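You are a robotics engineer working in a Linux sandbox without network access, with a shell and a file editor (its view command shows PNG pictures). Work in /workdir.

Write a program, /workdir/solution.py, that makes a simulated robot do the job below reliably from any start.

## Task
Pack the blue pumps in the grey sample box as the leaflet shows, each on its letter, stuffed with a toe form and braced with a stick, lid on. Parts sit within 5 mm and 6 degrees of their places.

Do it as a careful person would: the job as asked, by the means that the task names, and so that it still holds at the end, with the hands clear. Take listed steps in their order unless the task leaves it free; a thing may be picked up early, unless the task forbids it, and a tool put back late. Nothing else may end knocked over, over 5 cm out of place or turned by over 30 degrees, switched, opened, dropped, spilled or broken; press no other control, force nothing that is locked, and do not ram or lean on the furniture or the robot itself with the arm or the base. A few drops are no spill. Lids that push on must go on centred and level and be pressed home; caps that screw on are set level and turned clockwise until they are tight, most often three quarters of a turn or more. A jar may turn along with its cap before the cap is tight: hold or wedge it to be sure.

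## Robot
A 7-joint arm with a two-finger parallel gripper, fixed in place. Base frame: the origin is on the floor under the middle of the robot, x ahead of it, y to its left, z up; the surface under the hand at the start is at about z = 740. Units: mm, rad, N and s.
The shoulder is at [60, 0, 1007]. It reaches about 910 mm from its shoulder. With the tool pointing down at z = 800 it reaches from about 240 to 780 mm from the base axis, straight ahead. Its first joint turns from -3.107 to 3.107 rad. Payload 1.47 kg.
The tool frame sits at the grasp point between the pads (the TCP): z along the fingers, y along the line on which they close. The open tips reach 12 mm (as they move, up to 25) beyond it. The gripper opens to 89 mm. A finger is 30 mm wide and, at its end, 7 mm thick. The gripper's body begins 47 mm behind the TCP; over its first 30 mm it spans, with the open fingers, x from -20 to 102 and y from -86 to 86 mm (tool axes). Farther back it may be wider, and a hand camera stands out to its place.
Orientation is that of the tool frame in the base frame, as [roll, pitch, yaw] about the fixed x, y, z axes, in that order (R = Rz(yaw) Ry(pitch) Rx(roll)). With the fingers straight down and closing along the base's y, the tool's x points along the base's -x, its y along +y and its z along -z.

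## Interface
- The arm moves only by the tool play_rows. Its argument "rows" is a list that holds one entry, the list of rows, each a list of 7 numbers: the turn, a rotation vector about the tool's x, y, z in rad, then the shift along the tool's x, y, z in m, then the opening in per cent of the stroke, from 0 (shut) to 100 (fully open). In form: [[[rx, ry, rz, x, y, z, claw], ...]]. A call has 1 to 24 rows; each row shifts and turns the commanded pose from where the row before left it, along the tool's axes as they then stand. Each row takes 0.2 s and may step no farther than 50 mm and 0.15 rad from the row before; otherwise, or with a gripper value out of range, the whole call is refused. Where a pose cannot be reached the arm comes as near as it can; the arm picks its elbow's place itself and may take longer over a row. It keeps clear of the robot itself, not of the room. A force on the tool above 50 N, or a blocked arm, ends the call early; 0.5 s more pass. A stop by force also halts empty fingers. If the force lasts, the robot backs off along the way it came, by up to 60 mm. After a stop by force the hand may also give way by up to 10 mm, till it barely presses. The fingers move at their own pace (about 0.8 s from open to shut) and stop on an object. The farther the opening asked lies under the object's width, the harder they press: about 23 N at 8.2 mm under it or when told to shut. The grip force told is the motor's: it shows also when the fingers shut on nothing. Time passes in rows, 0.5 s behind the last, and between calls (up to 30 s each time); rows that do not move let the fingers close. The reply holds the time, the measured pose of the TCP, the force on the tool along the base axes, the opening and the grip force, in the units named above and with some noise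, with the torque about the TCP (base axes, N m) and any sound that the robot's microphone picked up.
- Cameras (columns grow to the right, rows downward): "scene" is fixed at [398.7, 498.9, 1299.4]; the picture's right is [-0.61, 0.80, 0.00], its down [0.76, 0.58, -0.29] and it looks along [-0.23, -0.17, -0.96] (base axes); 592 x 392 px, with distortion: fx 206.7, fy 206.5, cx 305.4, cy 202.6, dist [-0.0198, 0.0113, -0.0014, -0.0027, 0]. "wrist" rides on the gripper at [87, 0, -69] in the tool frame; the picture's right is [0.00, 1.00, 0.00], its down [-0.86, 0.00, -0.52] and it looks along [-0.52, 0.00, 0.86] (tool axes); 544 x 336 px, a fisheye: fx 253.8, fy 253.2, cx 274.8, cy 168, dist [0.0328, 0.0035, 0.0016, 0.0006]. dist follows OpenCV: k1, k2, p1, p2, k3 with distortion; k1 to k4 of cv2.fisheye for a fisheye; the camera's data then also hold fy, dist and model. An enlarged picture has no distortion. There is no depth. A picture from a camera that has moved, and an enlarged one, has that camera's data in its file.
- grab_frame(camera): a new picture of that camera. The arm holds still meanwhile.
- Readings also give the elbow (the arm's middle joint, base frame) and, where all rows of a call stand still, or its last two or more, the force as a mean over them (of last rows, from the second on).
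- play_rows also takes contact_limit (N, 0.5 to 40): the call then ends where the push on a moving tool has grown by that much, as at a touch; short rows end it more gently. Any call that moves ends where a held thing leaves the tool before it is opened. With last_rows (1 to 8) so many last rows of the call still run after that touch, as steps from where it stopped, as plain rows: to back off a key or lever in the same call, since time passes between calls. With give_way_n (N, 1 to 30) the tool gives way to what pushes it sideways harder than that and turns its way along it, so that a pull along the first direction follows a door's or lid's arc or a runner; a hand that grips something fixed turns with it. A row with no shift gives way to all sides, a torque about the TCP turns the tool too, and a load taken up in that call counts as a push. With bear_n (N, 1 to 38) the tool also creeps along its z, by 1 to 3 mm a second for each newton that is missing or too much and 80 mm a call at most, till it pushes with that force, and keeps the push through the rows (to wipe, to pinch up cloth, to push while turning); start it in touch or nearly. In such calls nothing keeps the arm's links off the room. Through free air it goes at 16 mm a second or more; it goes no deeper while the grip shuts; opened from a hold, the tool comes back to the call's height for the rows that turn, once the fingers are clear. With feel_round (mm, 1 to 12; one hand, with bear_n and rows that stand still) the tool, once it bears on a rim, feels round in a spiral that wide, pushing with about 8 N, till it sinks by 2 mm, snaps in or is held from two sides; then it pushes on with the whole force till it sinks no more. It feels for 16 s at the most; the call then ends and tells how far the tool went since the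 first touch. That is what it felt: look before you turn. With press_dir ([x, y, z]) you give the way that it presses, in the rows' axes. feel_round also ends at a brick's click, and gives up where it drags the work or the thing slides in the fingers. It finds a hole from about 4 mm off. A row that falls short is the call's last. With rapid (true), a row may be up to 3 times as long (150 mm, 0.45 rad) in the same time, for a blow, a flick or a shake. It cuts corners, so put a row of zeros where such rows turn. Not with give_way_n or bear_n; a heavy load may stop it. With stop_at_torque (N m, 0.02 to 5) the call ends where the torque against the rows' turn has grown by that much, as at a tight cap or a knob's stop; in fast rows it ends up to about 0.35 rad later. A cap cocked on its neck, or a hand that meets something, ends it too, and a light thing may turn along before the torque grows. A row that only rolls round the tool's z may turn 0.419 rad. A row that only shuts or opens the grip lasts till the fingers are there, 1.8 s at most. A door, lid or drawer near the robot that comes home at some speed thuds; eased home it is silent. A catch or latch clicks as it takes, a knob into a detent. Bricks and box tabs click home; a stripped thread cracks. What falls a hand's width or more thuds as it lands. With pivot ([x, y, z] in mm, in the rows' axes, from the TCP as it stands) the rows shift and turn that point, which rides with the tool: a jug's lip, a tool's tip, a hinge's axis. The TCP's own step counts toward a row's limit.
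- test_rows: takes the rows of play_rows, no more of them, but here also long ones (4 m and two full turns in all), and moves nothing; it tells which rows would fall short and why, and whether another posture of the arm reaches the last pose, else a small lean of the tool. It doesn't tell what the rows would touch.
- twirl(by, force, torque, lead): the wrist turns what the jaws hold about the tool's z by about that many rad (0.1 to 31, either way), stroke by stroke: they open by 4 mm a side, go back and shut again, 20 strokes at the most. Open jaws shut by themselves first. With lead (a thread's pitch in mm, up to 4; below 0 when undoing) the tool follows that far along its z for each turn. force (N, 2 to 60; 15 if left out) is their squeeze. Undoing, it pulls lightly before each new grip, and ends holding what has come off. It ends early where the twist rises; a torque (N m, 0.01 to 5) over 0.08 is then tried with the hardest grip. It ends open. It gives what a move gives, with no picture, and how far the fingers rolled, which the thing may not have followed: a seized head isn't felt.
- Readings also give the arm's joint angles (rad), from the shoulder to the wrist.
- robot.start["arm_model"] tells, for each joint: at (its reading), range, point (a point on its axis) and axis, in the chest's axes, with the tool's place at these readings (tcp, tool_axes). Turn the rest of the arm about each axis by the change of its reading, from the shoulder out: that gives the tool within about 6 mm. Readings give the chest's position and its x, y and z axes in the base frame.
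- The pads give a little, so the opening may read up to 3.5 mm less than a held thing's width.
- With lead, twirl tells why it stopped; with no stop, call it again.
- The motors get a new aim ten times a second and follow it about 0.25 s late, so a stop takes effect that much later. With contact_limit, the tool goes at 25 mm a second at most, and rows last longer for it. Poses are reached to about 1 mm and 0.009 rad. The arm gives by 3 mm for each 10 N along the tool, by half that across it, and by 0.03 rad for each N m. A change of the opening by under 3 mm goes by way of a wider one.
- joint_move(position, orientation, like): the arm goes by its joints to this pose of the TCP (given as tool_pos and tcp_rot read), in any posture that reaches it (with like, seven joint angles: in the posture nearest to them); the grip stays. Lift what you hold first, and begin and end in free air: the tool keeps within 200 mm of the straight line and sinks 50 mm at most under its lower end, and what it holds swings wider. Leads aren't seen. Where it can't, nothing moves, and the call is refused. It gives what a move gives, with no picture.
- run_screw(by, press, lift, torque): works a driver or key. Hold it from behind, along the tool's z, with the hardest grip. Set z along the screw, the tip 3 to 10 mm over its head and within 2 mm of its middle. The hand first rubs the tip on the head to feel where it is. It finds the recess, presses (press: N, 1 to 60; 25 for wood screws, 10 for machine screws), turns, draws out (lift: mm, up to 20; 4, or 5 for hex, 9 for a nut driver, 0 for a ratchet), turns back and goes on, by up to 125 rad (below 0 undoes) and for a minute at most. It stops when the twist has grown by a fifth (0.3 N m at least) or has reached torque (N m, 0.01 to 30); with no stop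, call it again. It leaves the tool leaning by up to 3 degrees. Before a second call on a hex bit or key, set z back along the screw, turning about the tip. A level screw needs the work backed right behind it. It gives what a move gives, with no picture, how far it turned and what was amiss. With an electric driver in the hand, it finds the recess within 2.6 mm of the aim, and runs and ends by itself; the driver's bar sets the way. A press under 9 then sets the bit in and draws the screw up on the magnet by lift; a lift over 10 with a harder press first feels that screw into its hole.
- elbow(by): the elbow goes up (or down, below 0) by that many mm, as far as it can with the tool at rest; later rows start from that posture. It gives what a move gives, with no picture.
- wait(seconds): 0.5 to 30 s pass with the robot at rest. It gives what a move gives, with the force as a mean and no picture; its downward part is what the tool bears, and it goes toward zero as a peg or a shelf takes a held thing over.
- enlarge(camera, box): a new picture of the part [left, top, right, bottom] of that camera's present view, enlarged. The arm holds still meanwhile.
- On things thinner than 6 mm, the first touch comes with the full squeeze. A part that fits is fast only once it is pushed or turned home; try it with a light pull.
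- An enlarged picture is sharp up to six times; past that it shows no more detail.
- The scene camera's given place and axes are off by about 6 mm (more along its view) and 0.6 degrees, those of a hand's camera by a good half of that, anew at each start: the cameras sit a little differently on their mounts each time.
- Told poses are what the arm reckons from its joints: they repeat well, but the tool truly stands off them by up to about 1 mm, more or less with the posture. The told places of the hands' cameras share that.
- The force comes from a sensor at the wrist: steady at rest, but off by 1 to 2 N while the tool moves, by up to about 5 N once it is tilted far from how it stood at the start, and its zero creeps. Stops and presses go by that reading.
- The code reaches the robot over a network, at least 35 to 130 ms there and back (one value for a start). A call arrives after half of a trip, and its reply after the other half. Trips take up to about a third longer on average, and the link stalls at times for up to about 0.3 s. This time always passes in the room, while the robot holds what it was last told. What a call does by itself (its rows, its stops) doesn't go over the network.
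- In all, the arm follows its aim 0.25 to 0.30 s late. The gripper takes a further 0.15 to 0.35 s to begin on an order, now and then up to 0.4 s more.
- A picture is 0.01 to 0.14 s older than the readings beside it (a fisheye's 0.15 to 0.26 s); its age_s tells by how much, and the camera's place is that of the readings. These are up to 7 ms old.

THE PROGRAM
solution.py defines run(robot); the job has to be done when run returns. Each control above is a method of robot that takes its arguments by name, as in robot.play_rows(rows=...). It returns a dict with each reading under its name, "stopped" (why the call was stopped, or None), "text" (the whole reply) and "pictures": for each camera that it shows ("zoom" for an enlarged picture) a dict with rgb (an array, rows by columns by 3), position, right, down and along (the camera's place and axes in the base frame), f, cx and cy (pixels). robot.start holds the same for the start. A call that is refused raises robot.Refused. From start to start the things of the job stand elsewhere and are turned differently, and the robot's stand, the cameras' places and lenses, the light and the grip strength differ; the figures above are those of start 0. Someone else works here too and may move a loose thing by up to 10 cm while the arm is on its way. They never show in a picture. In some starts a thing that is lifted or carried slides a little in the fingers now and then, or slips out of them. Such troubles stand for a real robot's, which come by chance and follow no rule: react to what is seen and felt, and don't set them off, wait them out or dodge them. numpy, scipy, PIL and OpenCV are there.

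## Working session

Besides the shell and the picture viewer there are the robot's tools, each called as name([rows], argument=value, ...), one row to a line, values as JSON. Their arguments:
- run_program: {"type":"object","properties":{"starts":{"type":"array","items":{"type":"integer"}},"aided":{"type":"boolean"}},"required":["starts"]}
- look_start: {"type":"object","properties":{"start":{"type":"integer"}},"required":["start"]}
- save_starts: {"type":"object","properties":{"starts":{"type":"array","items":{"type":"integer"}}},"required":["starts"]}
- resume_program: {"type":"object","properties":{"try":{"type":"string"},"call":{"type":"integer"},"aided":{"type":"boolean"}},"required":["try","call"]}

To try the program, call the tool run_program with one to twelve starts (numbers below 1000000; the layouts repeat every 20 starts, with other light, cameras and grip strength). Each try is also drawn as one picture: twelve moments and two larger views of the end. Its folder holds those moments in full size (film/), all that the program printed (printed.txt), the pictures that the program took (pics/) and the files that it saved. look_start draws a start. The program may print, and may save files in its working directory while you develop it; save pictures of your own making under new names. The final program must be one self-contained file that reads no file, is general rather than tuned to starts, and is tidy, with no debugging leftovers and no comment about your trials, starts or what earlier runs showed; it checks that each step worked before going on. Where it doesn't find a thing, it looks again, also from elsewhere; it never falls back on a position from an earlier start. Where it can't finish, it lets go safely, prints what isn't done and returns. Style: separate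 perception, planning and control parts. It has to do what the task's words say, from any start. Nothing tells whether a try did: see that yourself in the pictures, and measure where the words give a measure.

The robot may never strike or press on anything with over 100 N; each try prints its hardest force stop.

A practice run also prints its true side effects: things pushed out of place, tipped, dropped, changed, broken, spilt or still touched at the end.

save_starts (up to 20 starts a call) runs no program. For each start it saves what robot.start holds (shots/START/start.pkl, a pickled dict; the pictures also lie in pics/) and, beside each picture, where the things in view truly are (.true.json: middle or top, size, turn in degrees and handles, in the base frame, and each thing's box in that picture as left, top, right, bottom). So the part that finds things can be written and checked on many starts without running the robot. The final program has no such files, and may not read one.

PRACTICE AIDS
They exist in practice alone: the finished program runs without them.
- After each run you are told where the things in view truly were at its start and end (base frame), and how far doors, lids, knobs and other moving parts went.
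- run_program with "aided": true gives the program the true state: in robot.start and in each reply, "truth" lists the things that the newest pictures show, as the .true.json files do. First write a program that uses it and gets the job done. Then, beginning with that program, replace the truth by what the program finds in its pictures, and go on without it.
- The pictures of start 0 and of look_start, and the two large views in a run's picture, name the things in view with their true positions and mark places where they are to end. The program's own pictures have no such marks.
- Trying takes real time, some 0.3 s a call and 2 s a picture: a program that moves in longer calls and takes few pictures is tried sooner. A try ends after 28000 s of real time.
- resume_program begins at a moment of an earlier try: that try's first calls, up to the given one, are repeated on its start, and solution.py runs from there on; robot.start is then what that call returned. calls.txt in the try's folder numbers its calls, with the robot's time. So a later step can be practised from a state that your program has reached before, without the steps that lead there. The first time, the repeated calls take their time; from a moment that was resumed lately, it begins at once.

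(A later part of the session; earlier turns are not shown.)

```bash
cd /workdir; ls; ls dev dev/src; wc -l dev/src/*; cat dev/b.sh
```

```text
dev
pics
runs
shots
solution.py
start0
dev:
aid.py
b.sh
ba.py
cal.pkl
cal_005.pkl
cam.py
e1.py
e2.py
e3.py
e4.py
f_box.py
f_form.py
f_leaf.py
f_shoe.py
f_st.py
lib0.py
m.py
mont.py
off.py
p0.py
pts_005.npy
ref.pkl
shoe.npy
src
t1.py
t2.py
t_find.py
t_plan.py
truth.txt
v
x1.py
x2.py
x3.py
x4.py
x5.py
xb.py

dev/src:
10_geometry.py
20_mesh.py
25_parts.py
30_vision.py
40_eye.py
50_planning.py
60_control.py
   88 dev/src/10_geometry.py
   86 dev/src/20_mesh.py
  281 dev/src/25_parts.py
  472 dev/src/30_vision.py
  130 dev/src/40_eye.py
  313 dev/src/50_planning.py
   63 dev/src/60_control.py
 1433 total
#!/bin/bash
cd /workdir; cat dev/src/*.py "$@" > solution.py; python3 -c "import solution" && wc -l solution.py
```

```bash
cd /workdir; cat dev/src/00*.py dev/src/10_geometry.py dev/src/25_parts.py
```

```text
"""Packs a pair of pumps into the sample box in the leaflet's order.

Divider, pumps, toe forms, sticks, carton and sachet, lid.  Every part is found by fitting a
coloured model of it to the edges in wrist-camera pictures: before it is gripped, while it
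is held, and after it was put down.  Units are mm, rad and N; poses are 4 x 4 matrices.
"""
import itertools

import cv2
import numpy as np
from scipy.spatial.transform import Rotation

# ======================================================================================
# Geometry
# ======================================================================================

rad = np.radians
UP = np.array([0.0, 0.0, 1.0])


def shift(x=0.0, y=0.0, z=0.0):
    pose = np.eye(4)
    pose[:3, 3] = x, y, z
    return pose


def turn(x=0.0, y=0.0, z=0.0):
    """The pose that turns by this rotation vector."""
    pose = np.eye(4)
    pose[:3, :3] = cv2.Rodrigues(np.array([x, y, z], float))[0]
    return pose


def motion(step):
    """The pose for a shift and a rotation vector, given as six numbers."""
    return shift(*step[:3]) @ turn(*step[3:])


def inverse(pose):
    return np.linalg.inv(pose)


def carry(pose, points):
    return np.asarray(points, float) @ pose[:3, :3].T + pose[:3, 3]


def unit(vectors):
    vectors = np.asarray(vectors, float)
    return vectors / (np.linalg.norm(vectors, axis=-1, keepdims=True) + 1e-12)


def wrap(angle):
    return (angle + np.pi) % (2 * np.pi) - np.pi


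def heading(pose):
    return np.arctan2(pose[1, 0], pose[0, 0])


def tilt(pose):
    return np.arccos(np.clip(pose[2, 2], -1, 1))


def rotation_vector(pose):
    return Rotation.from_matrix(pose[:3, :3]).as_rotvec()


def gap(a, b):
    """Distance and angle between two poses."""
    between = inverse(a) @ b
    return np.linalg.norm(between[:3, 3]), np.linalg.norm(rotation_vector(between))


def blend(a, b, share):
    """The pose this share of the way from a to b."""
    pose = a @ turn(*rotation_vector(inverse(a) @ b) * share)
    pose[:3, 3] = a[:3, 3] + (b[:3, 3] - a[:3, 3]) * share
    return pose


def raised(pose, by):
    return shift(z=by) @ pose


def at_height(pose, z):
    return raised(pose, z - pose[2, 3])


TABLE = 740.0
SHOULDER = np.array([60.0, 0.0, 1007.0])
MIRROR = np.diag([1.0, -1.0, 1.0, 1.0])
HALF_TURN = turn(z=np.pi)

# The box's frame: origin under its middle, x toward the pockets, y toward the left pump.
BOX_LENGTH, BOX_WIDTH, BOX_HEIGHT, CARD = 316.0, 184.0, 94.0, 2.0
BAY_MIDDLE, BAY_END, SHOE_LANE = -23.0, 110.0, 45.5
POCKET_X, POCKET_Y, POCKET_TOP, POCKET_FLOOR = 133.0, 42.0, 61.0, 51.0
LID_LENGTH, LID_WIDTH, LID_HEIGHT = 325.0, 193.0, 32.0


def box_pieces():
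    length, width = BOX_LENGTH - 2 * CARD, BOX_WIDTH - 2 * CARD
    pieces = sheet([centred(BOX_LENGTH, BOX_WIDTH, 0), centred(BOX_LENGTH, BOX_WIDTH, BOX_HEIGHT),
                    centred(length, width, BOX_HEIGHT), centred(length, width, CARD)],
                   ["charcoal", "rim", "lining"], closed=True)
    pieces += fan(centred(length, width, CARD), "floor")
    pieces += sheet([[(BAY_END, y, z) for y in (-width / 2, 0, width / 2)]
                     for z in (CARD, POCKET_TOP)], "lining")
    stations = np.array([0, 4, 12, 24, 36, 55, 75, 95, 115, 130, 145, 160, 175, 190, 210, 241.0])
    left = [2.5, 13.2, 21.1, 24.7, 26.1, 23, 20.6, 18.9, 17.1, 23.4, 27.5, 30.4, 29.4, 26.1, 16.9, 1]
    right = [3, 13.3, 21.5, 25.1, 26.4, 23.5, 20.8, 21.2, 23.5, 31.7, 37.4, 40.7, 39.5, 35.2, 23.2, 1.6]
    sole = sheet([np.c_[stations - 120.5, edge, np.full(len(stations), CARD + 0.1)]
                  for edge in (left, np.negative(right))], "print")
    pieces += moved(sole, shift(BAY_MIDDLE, SHOE_LANE))
    pieces += moved(sole, shift(BAY_MIDDLE, -SHOE_LANE) @ HALF_TURN @ MIRROR)
    for side in (1, -1):
        mouth, floor = (centred(36, 58, z, POCKET_X, side * POCKET_Y) for z in (POCKET_TOP, POCKET_FLOOR))
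        top = rectangle(BAY_END, length / 2, *sorted((0, side * width / 2)), POCKET_TOP)
        pieces += sheet([top, mouth, floor], ["floor", "lining"], closed=True) + fan(floor, "floor")
    return pieces


def box_solids():
    x, y = BOX_LENGTH / 2, BOX_WIDTH / 2
    return [(-x, x, y - CARD, y, 0, BOX_HEIGHT), (-x, x, -y, CARD - y, 0, BOX_HEIGHT),
            (x - CARD, x, -y, y, 0, BOX_HEIGHT), (-x, CARD - x, -y, y, 0, BOX_HEIGHT),
            (BAY_END, x, -y, y, 0, POCKET_TOP), (-x, x, -y, y, 0, CARD)]


DIVIDER_SOLIDS = [(-129.5, 129.5, -1.3, 1.3, 0, 70), (126.9, 129.5, -27.7, -1.3, 0, 70),
                  (-129.5, -126.9, 1.3, 27.7, 0, 70)]

# The left pump, toe toward +x.  Sole: x, left edge, right edge, height.
SOLE = np.array([
    (-116, 7.5, 7.3, 42), (-111, 18.2, 17.9, 41.7), (-100, 23.3, 24, 42.1), (-85, 27, 25.1, 41.8),
    (-70, 24.7, 24.9, 40.6), (-55, 22.4, 21.7, 37.8), (-42, 20.8, 21.3, 33.5), (-26, 19.4, 21.6, 27.2),
    (-10, 17.6, 22.6, 20.3), (4, 19.4, 29, 15.7), (20, 27.5, 36.1, 10.8), (36, 30.8, 41.1, 7.1),
    (55, 28.2, 40.5, 5.5), (74, 25.1, 33.8, 5.1)])
# Heel cup from the back to the front: its foot, its bulge and its rim.
CUP = np.array([
    [(-121.2, 0, 39.1), (-124.8, 0, 59.9), (-117.6, 0, 82)],
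    [(-116, 16, 39.6), (-118.8, 17.5, 61), (-113.8, 16, 81.6)],
    [(-102.8, 25.4, 39.8), (-104.8, 27.2, 57), (-104.1, 25, 78.9)],
    [(-84.9, 28.6, 42), (-85.4, 30.2, 55.1), (-85.9, 29.7, 70)],
    [(-64.3, 25.7, 36.4), (-64.7, 27.4, 47.2), (-65.1, 26.8, 56.6)],
    [(-45.5, 23.4, 32.2), (-46.4, 23.6, 37.2), (-46.3, 23.5, 36.7)]])
# Arches of the vamp: x at the sole and on top, left and right edge, lowest and highest z, fullness.
VAMP = [(7.1, 49.9, 23.3, 32.6, 13, 37.8, 0.84), (32.1, 56.8, 30.5, 39.8, 2.6, 36.3, 0.69),
        (46.7, 65.5, 31.3, 41.4, 1.1, 32.9, 0.85), (69.9, 75.9, 27, 35.7, 0.8, 29, 0.86),
        (87.3, 90.5, 18.8, 25.4, 0.6, 23.2, 0.89), (106.9, 110.3, 8.4, 11.4, 0.8, 15.5, 0.85),
        (121.5, 121.9, 0.9, 1.4, 3.5, 10.6, 0.79)]
PUMP_SOLIDS = [(-124, -75, -29, 29, 0, 81), (-75, -45, -27, 27, 25, 58), (-45, 10, -24, 21, 8, 30),
               (10, 80, -40, 30, 0, 36), (80, 122, -18, 14, 0, 23)]


def arch(count, fullness):
    """Sideways and upward shares of the points of a rounded arch, and their angles."""
    angle = np.linspace(0, np.pi, count)
    return (np.sign(np.cos(angle)) * np.abs(np.cos(angle)) ** fullness,
            np.sin(angle).clip(0) ** fullness, angle)


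def ring(count):
    angle = np.linspace(0, 2 * np.pi, count, endpoint=False)
    return np.cos(angle), np.sin(angle)


def pump_pieces():
    x, left, right, height = SOLE.T
    left, right = np.c_[x, left, height], np.c_[x, -right, height]
    pieces = sheet([left - 4.5 * UP, left, right, right - 4.5 * UP, left - 4.5 * UP], "black")
    foot, bulge, rim = np.concatenate([CUP[:0:-1] * (1, -1, 1), CUP]).transpose(1, 0, 2)
    wall = 2.5 * unit(np.c_[np.maximum(rim[:, 0], -92) - rim[:, 0], -rim[:, 1], np.zeros(len(rim))])
    pieces += sheet([foot, bulge, rim - 2 * UP, rim, rim + wall, bulge + wall, foot + wall + 4 * UP],
                    ["black"] * 2 + ["blue"] * 4)
    arches = []
    for x_low, x_high, left, right, low, high, fullness in VAMP:
        across, up, angle = arch(13, fullness)
        flare = 0 if arches else 7.7 * np.sin(2 * angle)
        arches.append(np.c_[x_low + (x_high - x_low) * up,
                            (left - right + (left + right) * across) / 2 + flare, low + (high - low) * up])
    lining = [a + 2 * unit(((0, a[:, 1].mean(), a[:, 2].min()) - a) * (0, 1, 0.8)) for a in arches[:4]]
    pieces += sheet([*lining[::-1], *arches], ["black"] * 3 + ["blue"] * 7) + fan(lining[3], "black")
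    cos, sin = ring(16)
    pieces += fan(np.c_[10.9 + 12.1 * cos, -4.1 + 12.1 * sin, 14.2 - 3.6 * cos], "white")
    cos, sin = ring(8)
    return pieces + tube([np.c_[x + r * cos, r * sin, np.full(8, z)] for x, r, z in
                          ((-93, 11.4, 0), (-93, 13.4, 18), (-95.7, 19.1, 37))], "blue")


def form_pieces():
    """The toe form, nose toward +x, with the fork at its back."""
    across, up, _ = arch(11, 0.9)
    sections = zip(np.linspace(-11.2, 31.5, 5), (24.3, 24.2, 21.5, 17, 10.1), (25, 23.7, 19.7, 14.9, 9.2))
    rings = [np.c_[np.full(11, x), w * across, h * up] for x, w, h in sections]
    pieces = tube(rings[::-1], "pulp", "shade") + block(-30, -11.2, -5, 5, 12.5, 16, "shade", "lining")
    for side in (1, -1):
        pieces += block(-30, -10, *sorted((side * 5, side * 9)), 12.5, 30.5, "shade", "pulp")
    return pieces


def stick_pieces():
    cos, sin = ring(12)
    return tube([np.c_[np.full(12, x), 3.5 * cos, 3.5 * sin] for x in (-75, 75)], "cane")


def sachet_pieces():
    def outline(inset, z):
        x, y = 25 - inset, 15 - inset
        half = np.array([(x, y - 3, z), (x - 3, y, z), (3 - x, y, z), (-x, y - 3, z)])
        return np.concatenate([half, half * (-1, -1, 1)])

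    pieces = tube([outline(2, 0), outline(0, 3), outline(0, 13), outline(2, 16)], "white")
    return pieces + fan(rectangle(-7, 7, -13, 13, 16.1), "band")


REST_SOLIDS = [(-85.5, 85.5, -38, 38, 0, 3.6), (45, 55, -38, 38, 3.6, 15), (-55, -45, -38, 38, 3.6, 15)]
NOTCHES = [shift(0, y, 19) for y in (22, -22)]

# The work place's frame: origin on the table's front edge, in its middle, x toward the wall.
TABLE_DEPTH, TABLE_SIDE = 498.5, 466.0
SHELF = (349.2, TABLE_DEPTH, -225, 225, 69, 80)
LEAFLET = shift(351.5, 0, 80) @ turn(y=np.arctan2(145, 287))


def station_pieces():
    def slab(y0, y1, colour):
        return fan(rectangle(0, TABLE_DEPTH, y0, y1, 0), colour)

    return (slab(-TABLE_SIDE, TABLE_SIDE, "table") + slab(TABLE_SIDE, 560, "steel")
            + slab(-560, -TABLE_SIDE, "green") + block(*SHELF, "wood")
            + fan(rectangle(-90, 0, -TABLE_SIDE, TABLE_SIDE, 0), "ground")
            + moved(fan([(0, -210, 0), (0, 210, 0), (0, 210, 321), (0, -210, 321)], "paper"), LEAFLET))


def blocks(solids, colour, top=None):
    return [piece for solid in solids for piece in block(*solid, colour, top)]


class Solids:
    """Blocks, each as the pose of its middle and its half sizes."""

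    def __init__(self, frames, halves):
        self.frames, self.halves = frames, halves

    @classmethod
    def within(cls, bounds):
        """From bounds that are given as x0, x1, y0, y1, z0, z1."""
        bounds = np.reshape(bounds, (-1, 3, 2)).astype(float)
        return cls(np.array([shift(*middle) for middle in bounds.mean(axis=2)]),
                   (bounds[..., 1] - bounds[..., 0]) / 2)

    def at(self, pose):
        return Solids(pose @ self.frames, self.halves)

    def __add__(self, other):
        return Solids(np.concatenate([self.frames, other.frames]), np.concatenate([self.halves, other.halves]))

    def lowest(self):
        return np.min(self.frames[:, 2, 3] - np.sum(np.abs(self.frames[:, 2, :3]) * self.halves, axis=1))

    def clearance(self, body, poses):
        """The least gap, by separating axes, to another set of blocks that is taken through poses."""
        moving = (np.asarray(poses)[:, None] @ body.frames).reshape(-1, 4, 4)
        sizes = np.tile(body.halves, (len(poses), 1))
        offsets = np.einsum("fij,mfi->mfj", self.frames[:, :3, :3], moving[:, None, :3, 3] - self.frames[:, :3, 3])
        rough = np.max(np.abs(offsets) - self.halves, axis=2) - np.linalg.norm(sizes, axis=1)[:, None]
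        m, f = np.nonzero(rough < 40)
        t, a, b = offsets[m, f], self.halves[f], sizes[m]
        r = self.frames[f, :3, :3].transpose(0, 2, 1) @ moving[m, :3, :3]
        s = np.abs(r)
        one, two = [1, 2, 0], [2, 0, 1]
        crossed = (np.abs(t[:, two, None] * r[:, one] - t[:, one, None] * r[:, two])
                   - a[:, one, None] * s[:, two] - a[:, two, None] * s[:, one]
                   - b[:, None, one] * s[:, :, two] - b[:, None, two] * s[:, :, one])
        crossed = np.where(s < 0.995, crossed / np.sqrt(1 - np.minimum(s, 0.995) ** 2), -np.inf)
        gaps = np.c_[np.abs(t) - a - np.einsum("nij,nj->ni", s, b),
                     np.abs(np.einsum("ni,nij->nj", t, r)) - b - np.einsum("ni,nij->nj", a, s),
                     crossed.reshape(-1, 9)]
        return gaps.max(axis=1).min(initial=40.0)


class Part:
    """A thing of the job: what it looks like, the room that it takes, and where it is."""

    def __init__(self, name, pieces, bounds=None, twofold=False, rests=(np.eye(4),)):
        self.name, self.shape, self.twofold, self.rests = name, Shape(pieces), twofold, rests
        self.solids = Solids.within(np.c_[self.shape.low, self.shape.high] if bounds is None else bounds)
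        self.symmetries = [np.eye(4), HALF_TURN] if twofold else [np.eye(4)]
        self.pose = self.host = self.twin = None

    def nearest(self, pose, other):
        """Of the poses in which the part looks as in `pose`, the one most like `other`."""
        return min((pose @ symmetry for symmetry in self.symmetries), key=lambda p: gap(p, other)[1])


class Kit:
    """All the things of the job; `load` is the one in the hand and `hold` its pose there."""

    def __init__(self):
        x0, x1, y0, y1, z0, z1 = SHELF
        self.station = Part("table", station_pieces(), [
            (0, TABLE_DEPTH, -TABLE_SIDE, TABLE_SIDE, -40, 0), (TABLE_DEPTH - 3, 600, -900, 900, 0, 900),
            (x0 - 3, x1, y0 - 3, y1 + 3, z0 - 3, z1 + 3),
            (-160, TABLE_DEPTH, TABLE_SIDE + 10, 900, -40, 5), (-160, TABLE_DEPTH, -900, -TABLE_SIDE - 10, -40, 5)])
        self.station.solids += Solids.within([-6, 200, -216, 216, 0, 327]).at(LEAFLET)
        self.box = Part("box", box_pieces(), box_solids())
        self.divider = Part("divider", blocks(DIVIDER_SOLIDS, "kraft", "cut"), DIVIDER_SOLIDS, True)
        mirrored = [(x0, x1, -y1, -y0, z0, z1) for x0, x1, y0, y1, z0, z1 in PUMP_SOLIDS]
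        self.pumps = [Part("left pump", pump_pieces(), PUMP_SOLIDS),
                      Part("right pump", moved(pump_pieces(), MIRROR), mirrored)]
        self.forms = [Part("toe form", form_pieces(), [(-11, 31, -24, 24, 0, 24), (-30, -10, -9, 9, 12, 30)])
                      for _ in range(2)]
        self.rest = Part("stick rest", blocks(REST_SOLIDS, "wood"), REST_SOLIDS, True)
        self.sticks = [Part("stick", stick_pieces(), twofold=True, rests=[shift(z=3.5)]) for _ in range(2)]
        self.carton = Part("carton", block(-26, 26, -15, 15, 0, 24, "red"), twofold=True)
        self.sachet = Part("sachet", sachet_pieces(), twofold=True)
        self.lid = Part("lid", block(-LID_LENGTH / 2, LID_LENGTH / 2, -LID_WIDTH / 2, LID_WIDTH / 2,
                                     0, LID_HEIGHT, "charcoal", "slate"), twofold=True)
        for one, other in (self.pumps, self.forms, self.sticks):
            one.twin, other.twin = other, one
        self.parts = [self.station, self.box, self.lid, self.divider, *self.pumps, self.rest,
                      *self.sticks, self.carton, self.sachet, *self.forms]
        self.load = self.hold = None

    def riders(self, part):
        """The parts that were packed into this one."""
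        packed = [other for other in self.parts if other.host is part]
        return packed + [inner for other in packed for inner in self.riders(other)]

    def known(self, *but):
        """The parts whose place is known, but for some and what is packed into those."""
        left_out = [*but, *(rider for part in but if part for rider in self.riders(part))]
        return [part for part in self.parts if part.pose is not None and part not in left_out]

    def move(self, part, pose):
        for rider in self.riders(part):
            rider.pose = pose @ inverse(part.pose) @ rider.pose
        part.pose = pose


FULL_OPENING = 88.9


def finger_reach(opening):
    """How far the finger tips reach past the tool's origin."""
    return np.sqrt(55.0 ** 2 - (opening / 2 - 9) ** 2) - 30.0


def hand_bounds(opening):
    """Blocks that hold the fingers, the gripper and last its camera, in the tool's frame."""
    tip, inner = finger_reach(opening), opening / 2
    finger = [(-15.5, 15.5, inner, inner + 7, tip - 39, tip)]
    for half, thickness, low, high in ((7.5, 14, 11, 41), (12, 19, 41, 46), (14, 26, 46, 52),
                                       (16, 33, 52, 59), (19, 44, 59, 64), (19, 52, 64, tip + 77)):
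        finger.append((-half, half, inner, min(inner + thickness, 86), tip - high, tip - low))
    mirrored = [(x0, x1, -y1, -y0, z0, z1) for x0, x1, y0, y1, z0, z1 in finger]
    return finger + mirrored + [(-20, 40, -52, 52, -77, -47), (-40, 40, -60, 60, -150, -77),
                                (-48, 48, -48, 48, -300, -150), (40, 104, -22, 22, -110, -52)]


def fingertip_pieces():
    """The ends of the fully open fingers, which serve to find how the camera sits."""
    x, z = np.array([(-15.5, -26.8), (-15.5, 10.5), (-13.7, 12.2), (13.7, 12.2), (15.5, 10.5), (15.5, -26.8)]).T
    finger = tube([np.c_[x, np.full(6, y), z] for y in (44.9, 51.6)], "hand")
    finger += block(-7.4, 7.4, 51.6, 58.6, -34, 1.3, "hand")
    return finger + moved(finger, MIRROR)

cat: 'dev/src/00*.py': No such file or directory
```

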